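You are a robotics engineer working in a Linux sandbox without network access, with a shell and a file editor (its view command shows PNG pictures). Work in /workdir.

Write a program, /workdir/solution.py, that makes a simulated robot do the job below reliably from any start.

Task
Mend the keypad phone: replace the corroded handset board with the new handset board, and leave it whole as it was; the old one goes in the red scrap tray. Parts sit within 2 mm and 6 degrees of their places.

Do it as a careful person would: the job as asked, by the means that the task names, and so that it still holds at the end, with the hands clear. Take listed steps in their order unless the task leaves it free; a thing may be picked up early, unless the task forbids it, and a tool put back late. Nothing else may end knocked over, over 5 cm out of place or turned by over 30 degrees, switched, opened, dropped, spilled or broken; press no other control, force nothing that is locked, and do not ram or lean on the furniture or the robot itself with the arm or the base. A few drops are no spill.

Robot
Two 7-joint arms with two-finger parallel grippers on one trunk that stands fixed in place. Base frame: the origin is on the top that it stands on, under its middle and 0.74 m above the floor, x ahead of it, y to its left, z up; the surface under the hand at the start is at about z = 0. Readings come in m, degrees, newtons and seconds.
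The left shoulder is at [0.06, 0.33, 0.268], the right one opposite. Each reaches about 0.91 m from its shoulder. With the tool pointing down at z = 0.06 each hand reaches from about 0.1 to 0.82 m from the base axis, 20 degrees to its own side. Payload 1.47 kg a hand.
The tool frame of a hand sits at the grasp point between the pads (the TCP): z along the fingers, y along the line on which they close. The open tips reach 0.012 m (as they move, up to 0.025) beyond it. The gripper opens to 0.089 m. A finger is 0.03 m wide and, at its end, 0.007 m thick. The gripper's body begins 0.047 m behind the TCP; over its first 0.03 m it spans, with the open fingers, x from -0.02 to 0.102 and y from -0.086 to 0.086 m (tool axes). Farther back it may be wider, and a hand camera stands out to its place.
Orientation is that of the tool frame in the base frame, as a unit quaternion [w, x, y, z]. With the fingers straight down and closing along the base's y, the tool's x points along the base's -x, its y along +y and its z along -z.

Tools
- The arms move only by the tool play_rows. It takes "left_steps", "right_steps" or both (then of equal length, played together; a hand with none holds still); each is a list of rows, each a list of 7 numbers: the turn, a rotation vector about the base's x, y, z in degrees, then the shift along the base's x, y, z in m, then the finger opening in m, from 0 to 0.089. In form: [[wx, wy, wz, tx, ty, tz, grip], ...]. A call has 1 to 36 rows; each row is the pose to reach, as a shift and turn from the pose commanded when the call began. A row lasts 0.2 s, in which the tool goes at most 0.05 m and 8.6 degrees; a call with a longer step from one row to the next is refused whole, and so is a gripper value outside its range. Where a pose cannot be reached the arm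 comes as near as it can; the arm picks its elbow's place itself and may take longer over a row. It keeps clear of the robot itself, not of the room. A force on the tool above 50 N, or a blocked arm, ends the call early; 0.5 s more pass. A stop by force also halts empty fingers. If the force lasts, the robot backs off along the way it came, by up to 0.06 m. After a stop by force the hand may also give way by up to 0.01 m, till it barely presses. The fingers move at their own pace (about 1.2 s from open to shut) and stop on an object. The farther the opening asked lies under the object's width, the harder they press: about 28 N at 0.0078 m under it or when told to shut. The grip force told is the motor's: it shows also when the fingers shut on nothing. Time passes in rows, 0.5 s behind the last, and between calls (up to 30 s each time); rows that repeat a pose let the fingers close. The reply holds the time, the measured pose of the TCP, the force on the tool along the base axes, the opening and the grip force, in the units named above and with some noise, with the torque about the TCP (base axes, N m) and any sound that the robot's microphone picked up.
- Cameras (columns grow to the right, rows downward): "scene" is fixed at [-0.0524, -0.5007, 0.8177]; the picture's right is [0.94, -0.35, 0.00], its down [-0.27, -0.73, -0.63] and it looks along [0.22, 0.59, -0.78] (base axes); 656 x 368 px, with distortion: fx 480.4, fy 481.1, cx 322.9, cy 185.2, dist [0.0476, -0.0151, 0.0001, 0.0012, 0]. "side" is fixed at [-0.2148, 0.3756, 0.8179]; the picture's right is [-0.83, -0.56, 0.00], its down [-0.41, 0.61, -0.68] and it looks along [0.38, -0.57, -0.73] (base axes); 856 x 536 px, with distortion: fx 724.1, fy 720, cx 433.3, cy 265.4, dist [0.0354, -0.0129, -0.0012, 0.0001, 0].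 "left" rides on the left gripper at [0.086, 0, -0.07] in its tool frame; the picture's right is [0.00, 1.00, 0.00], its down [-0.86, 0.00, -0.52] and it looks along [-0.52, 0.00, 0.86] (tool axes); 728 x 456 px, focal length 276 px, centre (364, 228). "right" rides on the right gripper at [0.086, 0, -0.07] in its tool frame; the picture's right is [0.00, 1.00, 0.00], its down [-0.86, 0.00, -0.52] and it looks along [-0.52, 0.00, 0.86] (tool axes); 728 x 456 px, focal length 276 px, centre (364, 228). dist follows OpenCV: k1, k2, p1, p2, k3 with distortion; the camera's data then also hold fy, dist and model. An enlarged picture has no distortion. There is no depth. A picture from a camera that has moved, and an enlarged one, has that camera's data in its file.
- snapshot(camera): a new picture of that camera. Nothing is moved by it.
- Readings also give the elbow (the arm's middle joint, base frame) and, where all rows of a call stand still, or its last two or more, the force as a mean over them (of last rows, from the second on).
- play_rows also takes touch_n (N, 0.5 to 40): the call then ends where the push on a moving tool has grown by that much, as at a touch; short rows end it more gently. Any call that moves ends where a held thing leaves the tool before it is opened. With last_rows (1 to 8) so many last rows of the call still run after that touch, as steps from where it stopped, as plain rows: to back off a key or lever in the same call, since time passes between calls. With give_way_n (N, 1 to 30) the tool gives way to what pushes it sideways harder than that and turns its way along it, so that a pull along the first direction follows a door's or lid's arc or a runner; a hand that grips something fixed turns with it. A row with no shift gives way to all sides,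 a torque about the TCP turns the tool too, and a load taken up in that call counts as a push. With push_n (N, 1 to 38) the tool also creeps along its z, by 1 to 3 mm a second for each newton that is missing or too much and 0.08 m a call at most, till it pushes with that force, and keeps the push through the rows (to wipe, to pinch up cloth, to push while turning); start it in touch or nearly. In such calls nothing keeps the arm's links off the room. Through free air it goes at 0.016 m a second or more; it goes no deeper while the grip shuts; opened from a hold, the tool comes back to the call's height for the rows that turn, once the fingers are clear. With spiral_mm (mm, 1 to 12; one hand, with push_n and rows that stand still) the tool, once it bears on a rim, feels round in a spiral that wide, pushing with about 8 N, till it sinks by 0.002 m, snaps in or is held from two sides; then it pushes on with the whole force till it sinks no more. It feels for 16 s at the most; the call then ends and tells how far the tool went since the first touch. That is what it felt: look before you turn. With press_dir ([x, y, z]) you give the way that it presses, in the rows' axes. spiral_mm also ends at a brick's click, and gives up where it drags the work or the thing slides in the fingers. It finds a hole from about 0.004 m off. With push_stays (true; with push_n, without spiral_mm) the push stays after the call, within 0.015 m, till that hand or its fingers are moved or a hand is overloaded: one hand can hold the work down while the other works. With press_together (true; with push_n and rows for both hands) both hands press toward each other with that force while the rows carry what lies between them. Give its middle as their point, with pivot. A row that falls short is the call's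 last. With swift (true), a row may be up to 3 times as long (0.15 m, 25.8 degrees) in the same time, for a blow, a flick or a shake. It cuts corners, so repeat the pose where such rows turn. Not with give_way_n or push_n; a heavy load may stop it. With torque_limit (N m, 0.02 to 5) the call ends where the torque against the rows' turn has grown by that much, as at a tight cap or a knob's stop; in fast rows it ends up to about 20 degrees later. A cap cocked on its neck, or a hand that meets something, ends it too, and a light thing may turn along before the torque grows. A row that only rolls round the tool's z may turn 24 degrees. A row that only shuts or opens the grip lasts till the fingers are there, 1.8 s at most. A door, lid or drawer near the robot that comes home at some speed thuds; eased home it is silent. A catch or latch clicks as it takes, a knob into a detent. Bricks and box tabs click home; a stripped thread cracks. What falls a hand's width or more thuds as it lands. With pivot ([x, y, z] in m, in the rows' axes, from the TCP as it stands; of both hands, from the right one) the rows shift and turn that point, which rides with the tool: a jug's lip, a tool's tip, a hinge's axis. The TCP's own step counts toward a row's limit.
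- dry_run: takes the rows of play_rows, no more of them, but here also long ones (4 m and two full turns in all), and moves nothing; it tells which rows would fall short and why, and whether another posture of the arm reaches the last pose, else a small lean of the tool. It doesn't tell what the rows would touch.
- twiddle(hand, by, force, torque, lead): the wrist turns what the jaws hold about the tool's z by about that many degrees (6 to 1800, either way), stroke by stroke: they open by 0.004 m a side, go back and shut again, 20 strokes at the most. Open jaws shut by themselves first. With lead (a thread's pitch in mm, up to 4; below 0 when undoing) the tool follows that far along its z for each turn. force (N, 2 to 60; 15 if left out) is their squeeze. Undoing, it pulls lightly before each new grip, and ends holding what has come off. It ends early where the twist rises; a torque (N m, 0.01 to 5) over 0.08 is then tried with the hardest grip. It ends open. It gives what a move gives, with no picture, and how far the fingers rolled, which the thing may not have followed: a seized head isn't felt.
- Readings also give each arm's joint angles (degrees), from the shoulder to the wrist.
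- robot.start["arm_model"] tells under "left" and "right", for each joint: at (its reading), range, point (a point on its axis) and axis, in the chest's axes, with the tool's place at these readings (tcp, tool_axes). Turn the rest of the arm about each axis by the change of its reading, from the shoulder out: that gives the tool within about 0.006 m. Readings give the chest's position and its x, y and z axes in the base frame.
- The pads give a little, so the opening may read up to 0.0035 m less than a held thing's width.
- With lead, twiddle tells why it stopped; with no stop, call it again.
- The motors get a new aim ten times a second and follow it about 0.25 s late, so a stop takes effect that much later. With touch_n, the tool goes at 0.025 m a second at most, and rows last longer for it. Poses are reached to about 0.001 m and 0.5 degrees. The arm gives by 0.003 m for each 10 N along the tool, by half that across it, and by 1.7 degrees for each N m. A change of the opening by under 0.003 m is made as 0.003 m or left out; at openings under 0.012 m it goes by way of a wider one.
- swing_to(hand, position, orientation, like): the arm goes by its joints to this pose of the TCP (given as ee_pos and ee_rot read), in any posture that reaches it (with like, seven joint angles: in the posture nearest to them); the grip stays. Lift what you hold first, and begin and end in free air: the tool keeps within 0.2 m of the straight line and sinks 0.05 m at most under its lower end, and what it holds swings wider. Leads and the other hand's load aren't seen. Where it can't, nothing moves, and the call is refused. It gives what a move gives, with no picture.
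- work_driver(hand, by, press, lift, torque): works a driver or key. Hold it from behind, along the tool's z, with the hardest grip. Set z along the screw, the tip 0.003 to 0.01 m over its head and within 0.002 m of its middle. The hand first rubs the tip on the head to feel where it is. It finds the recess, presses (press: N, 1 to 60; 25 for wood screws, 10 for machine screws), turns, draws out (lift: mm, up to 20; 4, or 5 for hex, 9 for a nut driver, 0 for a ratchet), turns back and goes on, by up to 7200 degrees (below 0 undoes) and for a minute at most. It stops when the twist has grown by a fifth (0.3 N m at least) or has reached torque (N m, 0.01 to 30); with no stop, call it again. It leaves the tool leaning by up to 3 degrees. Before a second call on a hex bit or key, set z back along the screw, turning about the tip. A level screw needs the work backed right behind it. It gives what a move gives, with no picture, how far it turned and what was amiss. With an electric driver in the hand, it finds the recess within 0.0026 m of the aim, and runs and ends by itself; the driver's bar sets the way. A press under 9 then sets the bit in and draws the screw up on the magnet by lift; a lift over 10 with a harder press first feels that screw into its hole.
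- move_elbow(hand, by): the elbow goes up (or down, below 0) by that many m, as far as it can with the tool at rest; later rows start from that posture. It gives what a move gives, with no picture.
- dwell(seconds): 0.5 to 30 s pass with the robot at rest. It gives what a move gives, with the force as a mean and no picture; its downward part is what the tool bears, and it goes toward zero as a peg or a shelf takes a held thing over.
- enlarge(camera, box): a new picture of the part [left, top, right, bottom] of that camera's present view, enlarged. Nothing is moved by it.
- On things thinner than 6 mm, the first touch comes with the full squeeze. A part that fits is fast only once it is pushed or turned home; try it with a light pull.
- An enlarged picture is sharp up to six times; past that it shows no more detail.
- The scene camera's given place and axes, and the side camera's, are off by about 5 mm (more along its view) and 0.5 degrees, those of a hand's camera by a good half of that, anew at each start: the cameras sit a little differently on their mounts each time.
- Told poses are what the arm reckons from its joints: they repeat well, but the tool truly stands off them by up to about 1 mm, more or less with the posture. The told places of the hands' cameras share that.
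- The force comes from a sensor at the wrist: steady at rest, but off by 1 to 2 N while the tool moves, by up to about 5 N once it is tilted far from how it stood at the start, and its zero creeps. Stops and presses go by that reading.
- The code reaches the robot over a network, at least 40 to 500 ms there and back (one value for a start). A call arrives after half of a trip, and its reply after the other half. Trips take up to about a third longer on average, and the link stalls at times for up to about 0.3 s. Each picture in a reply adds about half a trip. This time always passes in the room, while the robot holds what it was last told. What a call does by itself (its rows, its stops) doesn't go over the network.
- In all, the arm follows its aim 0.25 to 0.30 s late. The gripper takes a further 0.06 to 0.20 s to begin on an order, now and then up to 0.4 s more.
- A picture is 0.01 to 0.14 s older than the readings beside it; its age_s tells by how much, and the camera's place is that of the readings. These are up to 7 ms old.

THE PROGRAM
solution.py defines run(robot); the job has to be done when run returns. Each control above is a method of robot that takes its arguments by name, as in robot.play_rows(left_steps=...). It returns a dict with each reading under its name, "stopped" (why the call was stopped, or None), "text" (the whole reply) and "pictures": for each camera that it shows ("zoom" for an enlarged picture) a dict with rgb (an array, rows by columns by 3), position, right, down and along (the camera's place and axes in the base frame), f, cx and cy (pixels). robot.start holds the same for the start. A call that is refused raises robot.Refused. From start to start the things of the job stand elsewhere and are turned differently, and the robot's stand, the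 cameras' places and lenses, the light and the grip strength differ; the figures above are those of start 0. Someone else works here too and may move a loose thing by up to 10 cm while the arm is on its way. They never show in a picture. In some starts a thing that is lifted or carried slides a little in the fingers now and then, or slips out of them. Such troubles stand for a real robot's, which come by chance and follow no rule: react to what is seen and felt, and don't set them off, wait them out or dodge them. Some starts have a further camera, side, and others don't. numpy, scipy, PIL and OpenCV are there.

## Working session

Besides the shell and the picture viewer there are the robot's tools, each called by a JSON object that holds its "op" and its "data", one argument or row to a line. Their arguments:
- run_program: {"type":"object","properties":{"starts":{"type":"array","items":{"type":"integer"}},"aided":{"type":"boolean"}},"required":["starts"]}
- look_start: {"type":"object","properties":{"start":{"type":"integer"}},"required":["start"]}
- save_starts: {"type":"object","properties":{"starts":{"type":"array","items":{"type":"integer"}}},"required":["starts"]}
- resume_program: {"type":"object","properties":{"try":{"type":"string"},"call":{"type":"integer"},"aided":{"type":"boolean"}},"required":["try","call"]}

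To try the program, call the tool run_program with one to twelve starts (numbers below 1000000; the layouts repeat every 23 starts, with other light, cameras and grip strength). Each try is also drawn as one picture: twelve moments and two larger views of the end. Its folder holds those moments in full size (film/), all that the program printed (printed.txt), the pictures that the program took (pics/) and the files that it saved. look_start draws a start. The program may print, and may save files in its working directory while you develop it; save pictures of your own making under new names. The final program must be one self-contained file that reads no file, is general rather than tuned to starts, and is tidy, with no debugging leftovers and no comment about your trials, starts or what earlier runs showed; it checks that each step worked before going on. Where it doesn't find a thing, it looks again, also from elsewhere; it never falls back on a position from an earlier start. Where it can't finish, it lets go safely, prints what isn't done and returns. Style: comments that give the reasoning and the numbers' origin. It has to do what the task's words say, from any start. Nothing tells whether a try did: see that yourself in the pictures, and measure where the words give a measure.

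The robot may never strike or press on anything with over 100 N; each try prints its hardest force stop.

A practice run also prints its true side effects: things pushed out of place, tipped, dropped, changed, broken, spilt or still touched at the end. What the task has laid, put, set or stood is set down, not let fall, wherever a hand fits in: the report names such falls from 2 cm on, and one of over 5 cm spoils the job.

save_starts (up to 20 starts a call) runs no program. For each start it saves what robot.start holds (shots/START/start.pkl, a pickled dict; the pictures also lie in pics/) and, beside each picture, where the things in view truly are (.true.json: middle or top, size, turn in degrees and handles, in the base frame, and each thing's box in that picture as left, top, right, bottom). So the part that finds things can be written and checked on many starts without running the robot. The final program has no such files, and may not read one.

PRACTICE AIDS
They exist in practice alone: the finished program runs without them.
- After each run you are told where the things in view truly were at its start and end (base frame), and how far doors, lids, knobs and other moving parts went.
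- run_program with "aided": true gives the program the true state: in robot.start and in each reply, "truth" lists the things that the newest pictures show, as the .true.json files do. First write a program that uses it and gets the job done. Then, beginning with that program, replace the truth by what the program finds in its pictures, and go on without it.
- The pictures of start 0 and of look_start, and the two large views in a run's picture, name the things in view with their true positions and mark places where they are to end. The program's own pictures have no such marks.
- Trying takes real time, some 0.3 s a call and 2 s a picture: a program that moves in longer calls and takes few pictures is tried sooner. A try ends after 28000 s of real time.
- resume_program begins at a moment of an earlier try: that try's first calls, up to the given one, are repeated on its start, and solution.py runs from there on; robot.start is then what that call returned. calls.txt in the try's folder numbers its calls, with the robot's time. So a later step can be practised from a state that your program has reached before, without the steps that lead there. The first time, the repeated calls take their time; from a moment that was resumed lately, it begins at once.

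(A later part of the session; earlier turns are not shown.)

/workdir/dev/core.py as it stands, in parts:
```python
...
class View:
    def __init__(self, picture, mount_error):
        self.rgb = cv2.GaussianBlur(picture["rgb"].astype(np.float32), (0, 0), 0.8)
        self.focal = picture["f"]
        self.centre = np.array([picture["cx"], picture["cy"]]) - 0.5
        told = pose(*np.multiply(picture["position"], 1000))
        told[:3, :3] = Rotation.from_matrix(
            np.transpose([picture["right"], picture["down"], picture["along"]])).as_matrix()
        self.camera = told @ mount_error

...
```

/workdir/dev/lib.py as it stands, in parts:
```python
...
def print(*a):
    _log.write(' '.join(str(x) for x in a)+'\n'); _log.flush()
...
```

```bash
cd /workdir; python3 - <<'E'
import json,glob
for s in (0,2):
    th={}
    for f in glob.glob(f'shots/{s}/**/*.true.json',recursive=True):
        d=json.load(open(f))
        for t in (d['things'] if isinstance(d,dict) else d): th[t['name']]=t
    for t in th.values(): print({k:v for k,v in t.items() if k!='box'})
    print()
E
cat > dev/p1_geometry.py <<'E'
"""Mend the keypad phone: put the new handset board in place of the corroded one.

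The phone is a stack in a vice: shell, board, then receiver capsule, display and keypad in
fences on the board, and the front cover, which pulls off and clicks on (see the leaflet).
The right hand lays the upper parts out on the cream rest, the left hand changes the boards,
and the right hand builds the stack up again. Each hand works across the middle, since it
cannot point down close to its own shoulder.

The fences leave less than a millimetre of play, so every part is measured with the hand's
camera before it is gripped, while it is held, and after it is laid; heights are felt.

Lengths are in mm and angles in degrees; poses are 4 x 4 matrices. A thing's frame lies in
the middle of its underside, with x toward the phone's earpiece and z up.
"""
from dataclasses import dataclass

import cv2
import numpy as np
from numpy.linalg import inv, norm
from scipy.spatial.transform import Rotation


class Mishap(Exception):
    """A step did not work, but a new look and a new grip may mend it."""


class Stuck(Exception):
    """The job cannot go on."""


# ---------------------------------------------------------------------------------- poses

def pose(x=0.0, y=0.0, z=0.0, yaw=0.0, pitch=0.0, roll=0.0):
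    matrix = np.eye(4)
    matrix[:3, :3] = Rotation.from_euler("ZYX", [yaw, pitch, roll], degrees=True).as_matrix()
    matrix[:3, 3] = x, y, z
    return matrix


def carry(frame, points):
    """Points given in a frame, in the axes that the frame itself is given in."""
    return np.asarray(points, float) @ frame[:3, :3].T + frame[:3, 3]


def shift_between(start, end):
    return end[:3, 3] - start[:3, 3]


def turn_between(start, end):
    """The rotation vector, about the base's axes, that leads from one pose to another."""
    return Rotation.from_matrix(end[:3, :3] @ start[:3, :3].T).as_rotvec(degrees=True)


def moved(frame, shift=(0, 0, 0), turn=(0, 0, 0)):
    """A pose shifted along the base's axes and turned about them on its own origin."""
    result = frame.copy()
    result[:3, :3] = Rotation.from_rotvec(turn, degrees=True).as_matrix() @ frame[:3, :3]
    result[:3, 3] += shift
    return result


def raised(frame, height):
    return moved(frame, (0, 0, height))


def heading(frame):
    return np.degrees(np.arctan2(frame[1, 0], frame[0, 0]))


def tilt(frame):
    return np.degrees(np.arccos(np.clip(frame[2, 2], -1, 1)))


def level(frame):
    return pose(*frame[:3, 3], yaw=heading(frame))


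def facing(frame, yaw):
    """Of the two poses of a thing that is alike at both ends, the one nearer to a heading."""
    return frame if np.cos(np.radians(heading(frame) - yaw)) >= 0 else frame @ pose(yaw=180)


E
cat > dev/p2_vision.py <<'E'
# --------------------------------------------------------------------------------- seeing
# A thing is known by its edges. Each probe is a short piece of an edge whose inner side has
# more of some tint than its outer side; that holds in any light and under any colour cast.

LIGHT = np.array([1, 1, 1]) / 3
DARK = -LIGHT
RED = np.array([1, -1, 0])
GREEN = np.array([-0.5, 1, -0.5])
AMBER = np.array([1, 0, -1])
OLIVE = np.array([0, 1, -1])

PROBE = np.dtype([("at", float, 3), ("along", float, 3), ("out", float, 3),
                  ("tint", float, 3), ("size", float), ("wall", float)])


def edge(start, end, out, tint, size, wall=0.0):
    """Probes about every 4 mm along an edge of a feature that is `size` across.

    `wall` is the height of a side of the same tint below the edge (below 0 in a window).
    """
    start, end = np.array(start, float), np.array(end, float)
    count = int(np.clip(norm(end - start) / 4, 1, 10))
    step = (end - start) / count
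    return np.array([(start + (i + 0.5) * step, 0.35 * step, out, tint, size, wall)
                     for i in range(count)], PROBE)


def patch(x, y, z, length, width, tint, wall=0.0):
    """Probes round a level rectangle, but for its corners, which may be rounded."""
    middle, size = np.array([x, y, z]), min(length, width)
    sides = []
    for axis, depth, span in (((1, 0, 0), length, width), ((0, 1, 0), width, length)):
        half = np.cross((0, 0, 1), axis) * (span / 2 - size / 10)
        for out in (np.array(axis), -np.array(axis)):
            centre = middle + out * depth / 2
            sides.append(edge(centre - half, centre + half, out, tint, size, wall))
    return np.concatenate(sides)


class View:
    """An enlarged picture (these have no distortion) and the pose of its camera."""

    def __init__(self, picture, mount_error):
        self.rgb = cv2.GaussianBlur(picture["rgb"].astype(np.float32), (0, 0), 0.8)
        self.focal = picture["f"]
        self.centre = np.array([picture["cx"], picture["cy"]]) - 0.5  # to pixel indices
        self.told = pose(*np.multiply(picture["position"], 1000))
        axes = np.transpose([picture["right"], picture["down"], picture["along"]])
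        self.told[:3, :3] = Rotation.from_matrix(axes).as_matrix()
        self.camera = self.told @ mount_error

    def colours(self, points):
        """The colours seen at points in space; NaN outside the picture."""
        local = carry(inv(self.camera), points)
        pixels = self.centre + self.focal * local[..., :2] / np.maximum(local[..., 2:], 1)
        rows = pixels.reshape(-1, points.shape[-2], 2).astype(np.float32)
        return cv2.remap(self.rgb, rows, None, cv2.INTER_LINEAR,
                         borderValue=(np.nan,) * 3).reshape(points.shape)

    def pixel(self, frame):
        """The size of a pixel at that place."""
        return norm(shift_between(self.camera, frame)) / self.focal

    def candidates(self, probes, frame, span, swing, grain, count):
        """The likeliest poses within `span` and `swing` of a frame, in that frame's plane.

        The picture is laid flat on the plane and the probes are slid and turned over it,
        in steps that move none of them by more than `grain`.
        """
        probes = probes[probes["size"] >= 2 * grain]
        cell = grain / 1.5
        radius = norm(probes["at"][:, :2], axis=1).max()
        reach, margin = int(span / cell) + 1, int((radius + grain) / cell) + 2
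        ticks = np.arange(-reach - margin, reach + margin + 1) * cell
        grid = np.broadcast_arrays(ticks[:, None], ticks, probes["at"][:, 2].max())
        plan = cv2.GaussianBlur(self.colours(carry(frame, np.stack(grid, -1))), (0, 0), 0.6)
        tints, which = np.unique(probes["tint"], axis=0, return_inverse=True)
        layers = [plan @ tint.astype(np.float32) for tint in tints]
        side = 2 * reach + 1
        found = []
        for yaw in np.linspace(-swing, swing, 2 * int(np.radians(swing) * radius / grain) + 3):
            inner, outer = (carry(pose(yaw=yaw), probes["at"] + way * grain * probes["out"])
                            for way in (-1, 1))
            corners = np.rint(np.hstack([inner[:, :2], outer[:, :2]]) / cell).astype(int) + margin
            score = np.zeros((side, side), np.float32)
            for k, (a, b, c, d) in zip(which.ravel(), corners):
                step = layers[k][a:a + side, b:b + side] - layers[k][c:c + side, d:d + side]
                step = np.fmax(step, 0) ** 2
                score += step / (step + 20 ** 2)  # so that no one glaring edge outvotes the rest
            score = cv2.GaussianBlur(score, (0, 0), 1)
            rows, columns = np.nonzero(score == cv2.dilate(score, np.ones((9, 9), np.uint8)))
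            for n in np.argsort(-score[rows, columns])[:count]:
                found.append((score[rows[n], columns[n]],
                              (rows[n] - reach) * cell, (columns[n] - reach) * cell, yaw))
        picked = []
        for _, x, y, yaw in sorted(found, reverse=True):
            if len(picked) < count and all(
                    np.hypot(x - u, y - v) > 4 * grain or np.cos(np.radians(yaw - w)) < 0.8
                    for u, v, w in picked):
                picked.append((x, y, yaw))
        return [frame @ pose(x, y, 0, yaw) for x, y, yaw in picked]

    def edge_offsets(self, probes, frame, reach):
        """How far out from each probe, within `reach`, its edge shows, and whether it does."""
        # Where a wall faces the camera, the outline runs along its foot.
        eye = carry(inv(frame), self.camera[:3, 3])
        in_sight = np.sum((eye - probes["at"]) * probes["out"], 1) * probes["wall"] > 0
        at = carry(frame, probes["at"] - np.outer(in_sight * np.abs(probes["wall"]), (0, 0, 1)))
        along, out = probes["along"] @ frame[:3, :3].T, probes["out"] @ frame[:3, :3].T
        gap = max(reach / 4, 1.5 * self.pixel(frame))
        offsets = np.linspace(-reach, reach, 33)
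        lines = at[:, None] + np.linspace(-1, 1, 7)[:, None] * along[:, None]
        inner, outer = (
            self.colours(lines[:, :, None] + (offsets + way * gap)[:, None] * out[:, None, None])
            for way in (-1, 1))
        steps = np.nan_to_num(np.einsum("psc,pc->ps", (inner - outer).mean(1), probes["tint"]))
        peak, where = steps.max(1), steps.argmax(1)
        weight = np.fmax(steps - 0.7 * peak[:, None], 0)
        weight *= np.abs(offsets - offsets[where, None]) < 2 * gap
        shows = (peak > 8) & (where > 0) & (where < 32)  # 8 levels is well over the grain
        return at, along, out, weight @ offsets / (weight.sum(1) + 1e-9), shows

    def fit(self, probes, guess, grain, lean=3.0, swing=10.0):
        """The pose that lays the probes on their edges, and the share of them that agree.

        Each edge and the camera span a plane in which its probe has to lie. The search for
        edges narrows round by round, stray ones lose their weight, and what the picture
        leaves open stays near the guess (by 20 mm, `lean` and `swing`).
        """
        frame, finest = guess, max(0.4, 2 * self.pixel(guess))
        for reach in (*np.geomspace(1.5 * grain, finest, 5), finest):
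            used = probes[probes["size"] >= min(4 / 3 * reach, probes["size"].max())]
            at, along, out, offset, shows = self.edge_offsets(used, frame, reach)
            normal = np.cross(at + offset[:, None] * out - self.camera[:3, 3], along)
            normal /= norm(normal, axis=1, keepdims=True)
            effect = np.hstack([normal, np.radians(np.cross(at - frame[:3, 3], normal))])
            error = offset * np.sum(normal * out, 1)
            prior = np.diag((reach / 4 / np.array([20, 20, 20, lean, lean, swing])) ** 2)
            back = np.r_[shift_between(frame, guess), turn_between(frame, guess)]
            change = np.zeros(6)
            for scale in np.array([1, 0.5, 0.25, 0.25, 0.25]) * reach:
                weighted = effect.T * shows / (1 + ((effect @ change - error) / scale) ** 2)
                change = np.linalg.solve(weighted @ effect + prior,
                                         weighted @ error + prior @ back)
            frame = moved(frame, change[:3], change[3:])
        return frame, np.mean(shows & (np.abs(effect @ change - error) < reach / 2))


E
cat > dev/p3_things.py <<'E'
# --------------------------------------------------------------------------------- things
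# Sizes are those of the parts themselves, measured on close pictures and with the jaws.

DOWN = pose(roll=180)  # the tool pointing down, its camera on the side of +x
PAD = 15               # half the width of a finger


def tip_reach(opening):
    """How far the fingertips stand beyond the TCP: they swing on links 55 mm long."""
    return np.sqrt(55 ** 2 - (opening / 2 - 9) ** 2) - 30.05


@dataclass(eq=False)
class Thing:
    name: str
    features: list
    grain: float          # step of the search for it, under half its telling features' size
    alike_ends: bool = False

    def __post_init__(self):
        self.probes = np.concatenate(self.features)


@dataclass(eq=False)
class Part(Thing):
    height: float = 0
    width: float = 0      # where it is gripped
    play: float = 0       # how much wider the jaws open to take it or let it go
    depth: float = 0      # height of the fingers' lowest corner over its underside
    corner: float = PAD   # place of that corner along its x
    pitch: float = 0      # lean of the fingers, which lifts their other corner
    hover: float = 6      # height over its seat at which it clears its neighbours

    def grip(self, height, opening):
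        """The tool's pose in the part's frame, with the lowest corner at that height."""
        return (pose(self.corner, 0, height, pitch=self.pitch) @ DOWN
                @ pose(-PAD, 0, -tip_reach(opening)))


# The cover's sides are flush with the shell's, so the pads keep 2.5 mm above the joint.
# The keys stand 8 mm over that joint.
COVER = Part("front cover", [
    patch(0, 0, 7, 114, 48, RED, wall=7),
    patch(23.5, 0, 7, 34.8, 32, -RED, wall=-1),
    patch(-27, 0, 7, 42, 34, -RED, wall=-1),
], grain=2, height=7, width=48, play=10, depth=2.5, hover=11)

# The keypad's base lies between fences, so it is taken by its keys, with the fingertips
# standing on the base's rim (37 mm wide, 3 mm high).
KEYPAD = Part("keypad", [
    patch(16.6, 11.3, 7, 6.4, 10, GREEN, wall=2),
    patch(16.6, -11.3, 7, 6.4, 10, RED, wall=2),
    *(patch(x, y, 7, 4.4, 2.9, DARK) for x in (8.2, -0.15, -8.6) for y in (0.1, -11.3)),
    patch(-17, 0.1, 7, 4.4, 2.9, DARK),
], grain=1.2, height=7, width=33, play=3, depth=3)

# The gap between the display's fences (1.5 mm high) is hardly wider than a finger: leaning
# by 7 degrees puts one corner down in the gap and the other over the fence.
DISPLAY = Part("display", [
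    patch(2.85, 0, 4, 34.5, 32.55, DARK),
    patch(-18.8, 0, 4, 5.1, 21.6, AMBER),
], grain=1.5, height=4, width=36, play=3.5, depth=0.3, corner=10, pitch=7)

CAPSULE = Part("receiver capsule", [
    patch(0, 0, 4, 6, 14, AMBER),
    *(patch(x, y, 4, 0.9, 0.9, DARK) for x in (-1.2, 1.2) for y in (-5, -3, -1, 1, 3, 5)),
], grain=0.45, alike_ends=True, height=4, width=14, play=6, depth=1)

# A board is 1 mm thick and can be reached only through a notch in each side of the shell,
# 4 mm deep and just a finger wide: leaning by 12 degrees lets one corner in.
BOARD_GRIP = dict(height=2.5, width=42, play=3.5, depth=-3, corner=11, pitch=12)
OLD_BOARD = Part("corroded board", [
    patch(0, 0, 1, 108, 42, OLIVE, wall=1),
], grain=2, alike_ends=True, **BOARD_GRIP)
NEW_BOARD = Part("new board", [
    patch(0, 0, 1, 108, 42, GREEN, wall=1),
    patch(10.8, -1.05, 1, 8.64, 18.9, LIGHT),
    patch(25.92, 3.15, 1, 12.96, 14.7, -GREEN),
    *(patch(x, y, 1, 4.65, 4.65, LIGHT) for x in (-44, -36, -28, -20, -10) for y in (-12, 0, 12)),
], grain=2, **BOARD_GRIP)

# The frames of the tray and of the rest lie on the surface that takes things.
TRAY = Thing("red scrap tray", [patch(0, 0, 21, 150, 85, RED, wall=25)], 4, alike_ends=True)
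REST = Thing("cream rest", [patch(0, 0, 0, 200, 160, AMBER, wall=5)], 4, alike_ends=True)

# Places on the rest, clear of the pedestals along its near edge and a finger's room apart.
PARKING = {COVER: pose(-35, 50), KEYPAD: pose(-21, -6), DISPLAY: pose(62, 0),
           CAPSULE: pose(62, 55)}

# Where the parts lie on a board, and the board under the cover.
ON_BOARD = {KEYPAD: pose(-27, 0, 1), DISPLAY: pose(21, 0, 1), CAPSULE: pose(49, 0, 1)}


def finger_edges(opening):
    """The outline of the fingers as the hand's camera sees it, in the tool's frame."""
    half, tip = opening / 2, tip_reach(opening)
    return np.concatenate([probes for s in (1, -1) for probes in (
        edge((16, s * (half + 7), tip - 4), (16, s * (half + 7), tip - 17), (0, s, 0), DARK, 7),
        edge((15, s * (half + 3), tip - 1), (15, s * (half + 6), tip - 1), (0.71, 0, 0.71), DARK, 7),
        edge((10, s * half, tip - 1), (-10, s * half, tip - 1), (0, -s, 0), DARK, 7),
        edge((-15, s * half, tip - 7), (-15, s * half, tip - 23), (0, -s, 0), DARK, 7))])


E
cat > /tmp/t2.py <<'E'
import sys,pickle,time,warnings; warnings.simplefilter('ignore')
exec(''.join(open(f'/workdir/dev/{n}.py').read() for n in('p1_geometry','p2_vision','p3_things')))
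np.set_printoptions(precision=2,suppress=True,linewidth=220)
def load(f): return pickle.load(open(f,'rb'))
def un(T): return np.r_[T[:3,3],Rotation.from_matrix(T[:3,:3]).as_euler('ZYX',degrees=True)]
MOUNT=pose(86.2,0,-70.3)@pose(pitch=-31.13)@pose(yaw=90)
def fix(s): return pose(*load(f'/workdir/dev/calj{s}.pkl'))
if __name__=='__main__':
  for s in range(4):
    p=load(f'/workdir/runs/008_start{s}/f50.pkl'); v=View(p,np.eye(4)); tool=v.told@inv(MOUNT)
    w=p['o']['right_grip_width']*1000 if 'o' in p else 50
    P=finger_edges(w)
    out=[]
    for d in [(0,0,0),(4,0,0),(-4,0,0),(0,4,0),(0,-4,0),(0,0,5),(0,0,-5),(4,4,5),(-4,-4,-5)]:
        T,q=v.fit(P,tool@pose(*d),3.4,0.3,0.3); out.append((round(q,2),un(inv(tool)@T)[:3].round(1).tolist()))
    print(s,w,out)
    T,q=v.fit(P,tool,3.4,0.3,0.3)
    E=inv(v.told)@tool@inv(T)@v.told
    print('  ',un(E),un(fix(s)), 'diff at part',carry(inv(fix(s)),carry(inv(MOUNT),[0,0,25]))-carry(inv(E),carry(inv(MOUNT),[0,0,25])))
  for s in range(4):
    p=load(f'/workdir/runs/008_start{s}/v00.pkl'); v=View(p,fix(s))
    for th,g in((COVER,3),(REST,4),(TRAY,4),(NEW_BOARD,2.2),(KEYPAD,1.4)):
      for z in (5,25):
        t=time.time(); c=v.candidates(th.probes,pose(180,0,z),220,180,g,4); r=sorted([v.fit(th.probes,a,g)[::-1] for a in c],key=lambda a:-a[0])
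        print(s,th.name,z,round(time.time()-t,1),[(round(q,2),un(T).round().astype(int).tolist()) for q,T in r[:3]])
E
python3 /tmp/t2.py
```

```text
{'name': 'new handset board', 'centre': [0.108, -0.139, 0.015], 'size': [0.042, 0.108, 0.002], 'yaw': -98.0, 'tilt': 0, 'foot_top_z': [0.014, 0.017]}
{'name': 'keypad', 'centre': [0.163, 0.0, 0.031], 'size': [0.037, 0.046, 0.007], 'yaw': -90.0, 'tilt': 0, 'foot_top_z': [0.027, 0.034]}
{'name': 'small display', 'centre': [0.211, 0.0, 0.029], 'size': [0.036, 0.043, 0.004], 'yaw': -90.0, 'tilt': 0, 'foot_top_z': [0.027, 0.031]}
{'name': 'front cover', 'centre': [0.19, 0.0, 0.029], 'size': [0.048, 0.114, 0.007], 'yaw': -90.0, 'tilt': 0, 'foot_top_z': [0.026, 0.033]}
{'name': 'scrap', 'top': [0.27, -0.207, 0.006], 'size': [0.144, 0.079], 'yaw': -84.0}
{'name': 'leaflet', 'centre': [0.486, 0.122, 0.133], 'size': [0.42, 0.193, 0.265], 'yaw': -89.0, 'tilt': 0, 'foot_top_z': [0.0, 0.265]}
{'name': 'red scrap tray', 'centre': [0.27, -0.207, 0.015], 'size': [0.15, 0.085, 0.025], 'yaw': -84.0, 'tilt': 0, 'foot_top_z': [0.002, 0.027]}
{'name': 'washer', 'centre': [0.247, -0.492, 0.015], 'size': [0.012, 0.012, 0.002], 'yaw': -90.0, 'tilt': 0, 'foot_top_z': [0.014, 0.016]}
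{'name': 'clamp jaw', 'centre': [0.18, -0.451, 0.015], 'size': [0.027, 0.022, 0.016], 'yaw': -90.0, 'tilt': 0, 'foot_top_z': [0.007, 0.024]}
{'name': 'purple board rest', 'centre': [0.103, -0.176, 0.008], 'size': [0.15, 0.14, 0.012], 'yaw': -98.0, 'tilt': 0, 'foot_top_z': [0.002, 0.014]}
{'name': 'cream cover rest', 'centre': [0.185, 0.185, 0.008], 'size': [0.16, 0.2, 0.012], 'yaw': -90.0, 'tilt': 0, 'foot_top_z': [0.002, 0.014]}
{'name': 'thumb nut', 'centre': [0.247, -0.56, 0.014], 'size': [0.025, 0.025, 0.013], 'yaw': -90.0, 'tilt': 0, 'foot_top_z': [0.007, 0.02]}
{'name': 'grey clamp rest', 'centre': [0.185, -0.515, 0.008], 'size': [0.19, 0.19, 0.012], 'yaw': -90.0, 'tilt': 0, 'foot_top_z': [0.002, 0.014]}

{'name': 'new handset board', 'centre': [0.055, -0.126, 0.015], 'size': [0.042, 0.108, 0.002], 'yaw': -69.0, 'tilt': 0, 'foot_top_z': [0.014, 0.017]}
{'name': 'keypad', 'centre': [0.163, 0.0, 0.031], 'size': [0.037, 0.046, 0.007], 'yaw': -90.0, 'tilt': 0, 'foot_top_z': [0.027, 0.034]}
{'name': 'small display', 'centre': [0.211, 0.0, 0.029], 'size': [0.036, 0.043, 0.004], 'yaw': -90.0, 'tilt': 0, 'foot_top_z': [0.027, 0.031]}
{'name': 'front cover', 'centre': [0.19, 0.0, 0.029], 'size': [0.048, 0.114, 0.007], 'yaw': -90.0, 'tilt': 0, 'foot_top_z': [0.026, 0.033]}
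{'name': 'scrap', 'top': [0.273, -0.203, 0.006], 'size': [0.144, 0.079], 'yaw': -111.0}
{'name': 'leaflet', 'centre': [0.469, -0.74, 0.133], 'size': [0.42, 0.193, 0.265], 'yaw': -90.0, 'tilt': 0, 'foot_top_z': [0.0, 0.265]}
{'name': 'red scrap tray', 'centre': [0.273, -0.203, 0.015], 'size': [0.15, 0.085, 0.025], 'yaw': -111.0, 'tilt': 0, 'foot_top_z': [0.002, 0.027]}
{'name': 'clamp jaw', 'centre': [0.18, -0.451, 0.015], 'size': [0.027, 0.022, 0.016], 'yaw': -90.0, 'tilt': 0, 'foot_top_z': [0.007, 0.024]}
{'name': 'cream cover rest', 'centre': [0.185, 0.185, 0.008], 'size': [0.16, 0.2, 0.012], 'yaw': -90.0, 'tilt': 0, 'foot_top_z': [0.002, 0.014]}
{'name': 'grey clamp rest', 'centre': [0.185, -0.515, 0.008], 'size': [0.19, 0.19, 0.012], 'yaw': -90.0, 'tilt': 0, 'foot_top_z': [0.002, 0.014]}
Traceback (most recent call last):
  File "/tmp/t2.py", line 11, in <module>
    w=p['o']['right_grip_width']*1000 if 'o' in p else 50
      ~~~~~~^^^^^^^^^^^^^^^^^^^^
KeyError: 'right_grip_width'
```

```bash
cd /workdir; sed -i "s/w=p\['o'\]\['right_grip_width'\]\*1000 if 'o' in p else 50/w=50/" /tmp/t2.py; tail -c 900 dev/e6.py; python3 /tmp/t2.py
```

```text
],ori(180),210)
    view([0.17,0.04,0.11],ori(180),200)
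    view([0.17,-0.04,0.11],ori(180),200)
    view([0.14,0,0.12],ori(180,15),200)
    view([0.22,0,0.10],ori(180,-15),200)
    R.go([0.2,0.215,0.12],ori(180)); R.go([0.2,0.215,0.07])
    for g in (0.089,0.05,0.02):
        R.go(g=g,hold=2)
        o=robot.enlarge(camera='right',box=[204,200,524,400] if g>0.06 else [264,230,464,355]); pic=o['pictures']['zoom']; pic['o']={a:b for a,b in o.items() if a.startswith('right')}; save(f'f{int(g*1000)}',pic)
    R.go([0.2,0.215,0.12]);R.go([0.19,0,0.12]); R.go([0.19,0,0.07],tag='at')
    for d in [(0.0003,0,0)]*3+[(-0.0003,0,0)]*4+[(0,0.0003,0)]*3+[(0,-0.0003,0)]*4+[(0,0,-0.0003)]*3+[(0,0,0.0003)]*4:
        R.by(d,tag=str((R.p+d).round(4)))
    for i in (1,2,3,2,1,0): R.go(R=ori(180+0.15*i),tag=f'yaw {0.15*i:.2f}')
    for i in (1,2,3,2,1,0): R.go(R=ori(180,0.15*i),tag=f'pitch {0.15*i:.2f}')
0 50 [(np.float64(1.0), [-0.8, 0.7, 3.3]), (np.float64(1.0), [-0.8, 0.7, 3.3]), (np.float64(1.0), [-0.8, 0.7, 3.3]), (np.float64(1.0), [-0.8, 0.7, 3.3]), (np.float64(1.0), [-0.8, 0.7, 3.3]), (np.float64(1.0), [-0.8, 0.7, 3.3]), (np.float64(1.0), [-0.8, 0.7, 3.3]), (np.float64(1.0), [-0.8, 0.7, 3.3]), (np.float64(0.27), [-3.0, -3.4, -12.2])]
   [-0.74  1.16 -3.3   0.11  0.05  0.07] [-0.99  0.86 -3.22  0.17  0.19 -0.09] diff at part [-0.03 -0.06 -0.01]
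1 50 [(np.float64(0.92), [-0.0, 0.8, -5.0]), (np.float64(0.92), [-0.0, 0.8, -5.0]), (np.float64(0.92), [-0.0, 0.8, -5.0]), (np.float64(0.92), [-0.0, 0.8, -5.0]), (np.float64(0.92), [-0.0, 0.8, -5.0]), (np.float64(0.92), [-0.0, 0.8, -5.0]), (np.float64(0.92), [-0.0, 0.8, -5.0]), (np.float64(0.92), [-0.0, 0.8, -5.0]), (np.float64(0.92), [-0.0, 0.8, -5.0])]
   [-0.43 -2.47  4.19 -0.17 -0.28  0.06] [-0.36 -1.82  4.13 -0.19 -0.33  0.36] diff at part [ 0.02 -0.01 -0.08]
2 50 [(np.float64(1.0), [2.7, -2.1, -0.8]), (np.float64(1.0), [2.7, -2.1, -0.8]), (np.float64(1.0), [2.7, -2.1, -0.8]), (np.float64(1.0), [2.7, -2.1, -0.8]), (np.float64(1.0), [2.7, -2.1, -0.8]), (np.float64(1.0), [2.7, -2.1, -0.8]), (np.float64(1.0), [2.7, -2.1, -0.8]), (np.float64(1.0), [2.7, -2.1, -0.8]), (np.float64(1.0), [2.7, -2.1, -0.8])]
   [ 1.88  1.96  2.11 -0.13  0.07  0.04] [ 1.71  1.69  2.19 -0.22  0.12 -0.13] diff at part [ 0.01 -0.09 -0.01]
3 50 [(np.float64(1.0), [1.2, -1.9, 1.0]), (np.float64(1.0), [1.2, -1.9, 1.0]), (np.float64(1.0), [1.2, -1.9, 1.0]), (np.float64(1.0), [1.2, -1.9, 1.0]), (np.float64(1.0), [1.2, -1.9, 1.0]), (np.float64(1.0), [1.2, -1.9, 1.0]), (np.float64(1.0), [1.2, -1.9, 1.0]), (np.float64(0.23), [19.5, 1.9, 7.9]), (np.float64(1.0), [1.2, -1.9, 1.0])]
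   [ 1.97  1.64 -0.27 -0.15 -0.1   0.05] [ 1.83  1.2  -0.34 -0.1  -0.   -0.18] diff at part [-0.05 -0.08  0.16]
0 front cover 5 0.9 [(np.float64(0.98), [190, 0, 28, 0, 0, 0]), (np.float64(0.59), [190, 0, 27, 180, 1, 0]), (np.float64(0.42), [238, 0, 30, 180, 9, -2])]
0 front cover 25 0.8 [(np.float64(0.98), [190, 0, 28, 0, 0, 0]), (np.float64(0.58), [190, 0, 27, 180, 1, 0]), (np.float64(0.51), [139, 0, 26, 180, 6, -1])]
0 cream rest 5 0.3 [(np.float64(1.0), [185, 186, 7, 0, 0, 0]), (np.float64(1.0), [185, 186, 7, -180, 0, 0]), (np.float64(0.68), [68, -181, -2, 172, -1, -2])]
0 cream rest 25 0.3 [(np.float64(0.48), [198, 168, 23, 0, 0, 0]), (np.float64(0.48), [198, 168, 23, -180, 0, 0]), (np.float64(0.45), [180, 198, 26, -90, 0, 0])]
0 red scrap tray 5 0.3 [(np.float64(0.5), [142, 170, 5, -90, 0, 0]), (np.float64(0.5), [142, 170, 5, 90, 0, 0]), (np.float64(0.48), [242, 170, 4, 90, 0, 0])]
0 red scrap tray 25 0.2 [(np.float64(0.3), [266, -187, 5, 96, 0, 0]), (np.float64(0.3), [266, -187, 5, -84, 0, 0]), (np.float64(0.25), [209, 128, 25, 180, 0, 0])]
0 new board 5 2.3 [(np.float64(0.78), [108, -138, 15, -8, 0, 0]), (np.float64(0.47), [132, -135, 24, -10, 3, 3]), (np.float64(0.41), [57, -134, 11, 173, 1, 2])]
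0 new board 25 2.2 [(np.float64(0.77), [108, -138, 16, -8, 0, 0]), (np.float64(0.49), [128, -132, 28, -10, 4, 4]), (np.float64(0.47), [133, -135, 25, -10, 3, 3])]
0 keypad 5 1.4 [(np.float64(0.68), [147, 0, -2, 125, 1, 1]), (np.float64(0.65), [131, 0, -12, -128, 1, -3]), (np.float64(0.62), [166, 6, 25, 0, -2, 0])]
0 keypad 25 1.4 [(np.float64(0.75), [164, 0, 30, 0, -2, -1]), (np.float64(0.65), [158, -5, 26, 179, 2, 0]), (np.float64(0.62), [167, 6, 27, 0, -2, 0])]
1 front cover 5 0.8 [(np.float64(0.97), [189, -1, 26, 0, 0, 0]), (np.float64(0.59), [189, -1, 26, 180, 0, 0]), (np.float64(0.41), [238, -1, 29, 180, 9, -2])]
1 front cover 25 0.8 [(np.float64(0.97), [189, -1, 26, 0, 0, 0]), (np.float64(0.58), [189, -1, 26, 180, 0, 0]), (np.float64(0.51), [138, -1, 25, 180, 6, 0])]
1 cream rest 5 0.3 [(np.float64(1.0), [185, 185, 6, 0, 0, 0]), (np.float64(1.0), [185, 185, 6, -180, 0, 0]), (np.float64(0.68), [65, -192, -10, 1, 0, 0])]
1 cream rest 25 0.3 [(np.float64(0.48), [198, 166, 23, 0, 0, 0]), (np.float64(0.48), [198, 166, 23, 180, 0, 0]), (np.float64(0.45), [181, 196, 26, 90, 0, 0])]
1 red scrap tray 5 0.2 [(np.float64(0.5), [143, 167, 5, 90, 0, 0]), (np.float64(0.5), [143, 167, 5, -90, 0, 0]), (np.float64(0.48), [242, 167, 4, 90, 0, 0])]
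1 red scrap tray 25 0.2 [(np.float64(0.4), [274, -144, 24, 70, 0, 0]), (np.float64(0.4), [274, -144, 24, -110, 0, 0]), (np.float64(0.25), [208, 125, 25, 0, 0, 0])]
1 new board 5 2.2 [(np.float64(0.77), [102, -141, 14, 1, 0, 0]), (np.float64(0.53), [89, -143, 11, 2, -1, -1]), (np.float64(0.52), [125, -137, 19, -1, 3, 2])]
1 new board 25 2.3 [(np.float64(0.76), [102, -141, 14, 1, 0, 0]), (np.float64(0.52), [125, -136, 20, -1, 3, 3]), (np.float64(0.46), [74, -133, 28, 179, -4, -4])]
1 keypad 5 1.4 [(np.float64(0.75), [147, -1, 0, 126, 1, 2]), (np.float64(0.7), [135, -1, -4, -128, 1, -2]), (np.float64(0.65), [134, -1, -7, 127, 1, 1])]
1 keypad 25 1.4 [(np.float64(0.8), [164, -1, 29, 0, -3, -1]), (np.float64(0.62), [158, -6, 25, 180, 2, 0]), (np.float64(0.6), [167, 5, 25, 0, -3, 0])]
2 front cover 5 0.8 [(np.float64(0.98), [190, 0, 26, 0, 0, 0]), (np.float64(0.59), [190, 0, 26, 180, 0, 0]), (np.float64(0.42), [239, 0, 29, 180, 9, -2])]
2 front cover 25 0.9 [(np.float64(0.98), [190, 0, 27, 0, 0, 0]), (np.float64(0.59), [190, 0, 26, 180, 0, 0]), (np.float64(0.51), [139, 0, 25, 180, 6, -1])]
2 cream rest 5 0.3 [(np.float64(1.0), [186, 185, 7, 0, 0, 0]), (np.float64(1.0), [186, 185, 7, -180, 0, 0]), (np.float64(0.48), [165, 206, 6, 90, 0, 0])]
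2 cream rest 25 0.3 [(np.float64(0.5), [185, 166, 23, 0, 0, 0]), (np.float64(0.5), [185, 166, 23, 180, 0, 0]), (np.float64(0.25), [201, 171, 26, 0, 0, 0])]
2 red scrap tray 5 0.2 [(np.float64(0.65), [190, 0, -15, 180, 0, 0]), (np.float64(0.65), [190, 0, -15, 0, 0, 0]), (np.float64(0.5), [143, 168, 5, 90, 0, 0])]
2 red scrap tray 25 0.2 [(np.float64(0.25), [209, 125, 25, 180, 0, 0]), (np.float64(0.25), [209, 125, 25, 0, 0, 0]), (np.float64(0.25), [177, -20, 27, 39, 2, -2])]
2 new board 5 2.3 [(np.float64(0.47), [187, -4, 25, -2, -7, 2]), (np.float64(0.37), [135, -26, 5, -125, 0, 1]), (np.float64(0.34), [163, 20, -2, 56, 2, -2])]
2 new board 25 2.3 [(np.float64(0.48), [185, -4, 20, 0, 2, 1]), (np.float64(0.43), [134, -3, 32, 179, -4, -2]), (np.float64(0.39), [176, -4, 23, -1, -4, 1])]
2 keypad 5 1.5 [(np.float64(0.72), [148, 0, -2, 125, 1, 2]), (np.float64(0.7), [157, -1, -3, -54, -1, -1]), (np.float64(0.65), [136, 0, -6, 126, 1, 1])]
2 keypad 25 1.5 [(np.float64(0.78), [165, -1, 30, 0, -1, -1]), (np.float64(0.62), [159, -6, 25, 180, 3, 0]), (np.float64(0.62), [168, 5, 26, 0, -3, 0])]
3 front cover 5 0.8 [(np.float64(0.98), [190, 0, 26, 0, 0, 0]), (np.float64(0.64), [190, 0, 25, 180, 0, 0]), (np.float64(0.45), [239, 1, 29, 180, 9, -2])]
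3 front cover 25 0.8 [(np.float64(0.98), [190, 0, 26, 0, 0, 0]), (np.float64(0.58), [190, 0, 25, 180, 0, 0]), (np.float64(0.52), [138, 1, 24, 180, 5, -1])]
3 cream rest 5 0.3 [(np.float64(1.0), [186, 186, 6, 0, 0, 0]), (np.float64(1.0), [186, 186, 6, -180, 0, 0]), (np.float64(0.68), [51, -176, -9, -10, 0, 0])]
3 cream rest 25 0.3 [(np.float64(0.5), [185, 166, 23, 0, 0, 0]), (np.float64(0.5), [185, 166, 23, 180, 0, 0]), (np.float64(0.25), [201, 171, 25, 0, 0, 0])]
3 red scrap tray 5 0.3 [(np.float64(0.85), [257, -148, 0, 116, 0, 0]), (np.float64(0.85), [257, -148, 0, -64, 0, 0]), (np.float64(0.5), [144, 168, 5, 90, 0, 0])]
3 red scrap tray 25 0.3 [(np.float64(0.45), [269, -136, 28, 116, 0, 0]), (np.float64(0.45), [269, -136, 28, -64, 0, 0]), (np.float64(0.18), [230, -47, 19, -79, 2, 0])]
3 new board 5 2.3 [(np.float64(0.68), [94, -132, 13, -11, 1, -1]), (np.float64(0.51), [184, -3, 19, -1, 4, 0]), (np.float64(0.37), [158, 27, -2, 56, 0, 1])]
3 new board 25 2.0 [(np.float64(0.68), [94, -132, 13, -10, 1, -1]), (np.float64(0.44), [184, -3, 19, -1, 4, 1]), (np.float64(0.38), [176, -3, 24, -1, -4, 1])]
3 keypad 5 1.2 [(np.float64(0.72), [149, 1, 0, 123, 0, 0]), (np.float64(0.72), [135, 1, -6, -127, 1, -3]), (np.float64(0.7), [147, 0, -3, -53, -3, -3])]
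3 keypad 25 1.3 [(np.float64(0.82), [165, 0, 30, 0, -1, -2]), (np.float64(0.7), [148, 0, -2, -53, -3, -3]), (np.float64(0.62), [140, 0, 2, -55, -2, -1])]
```

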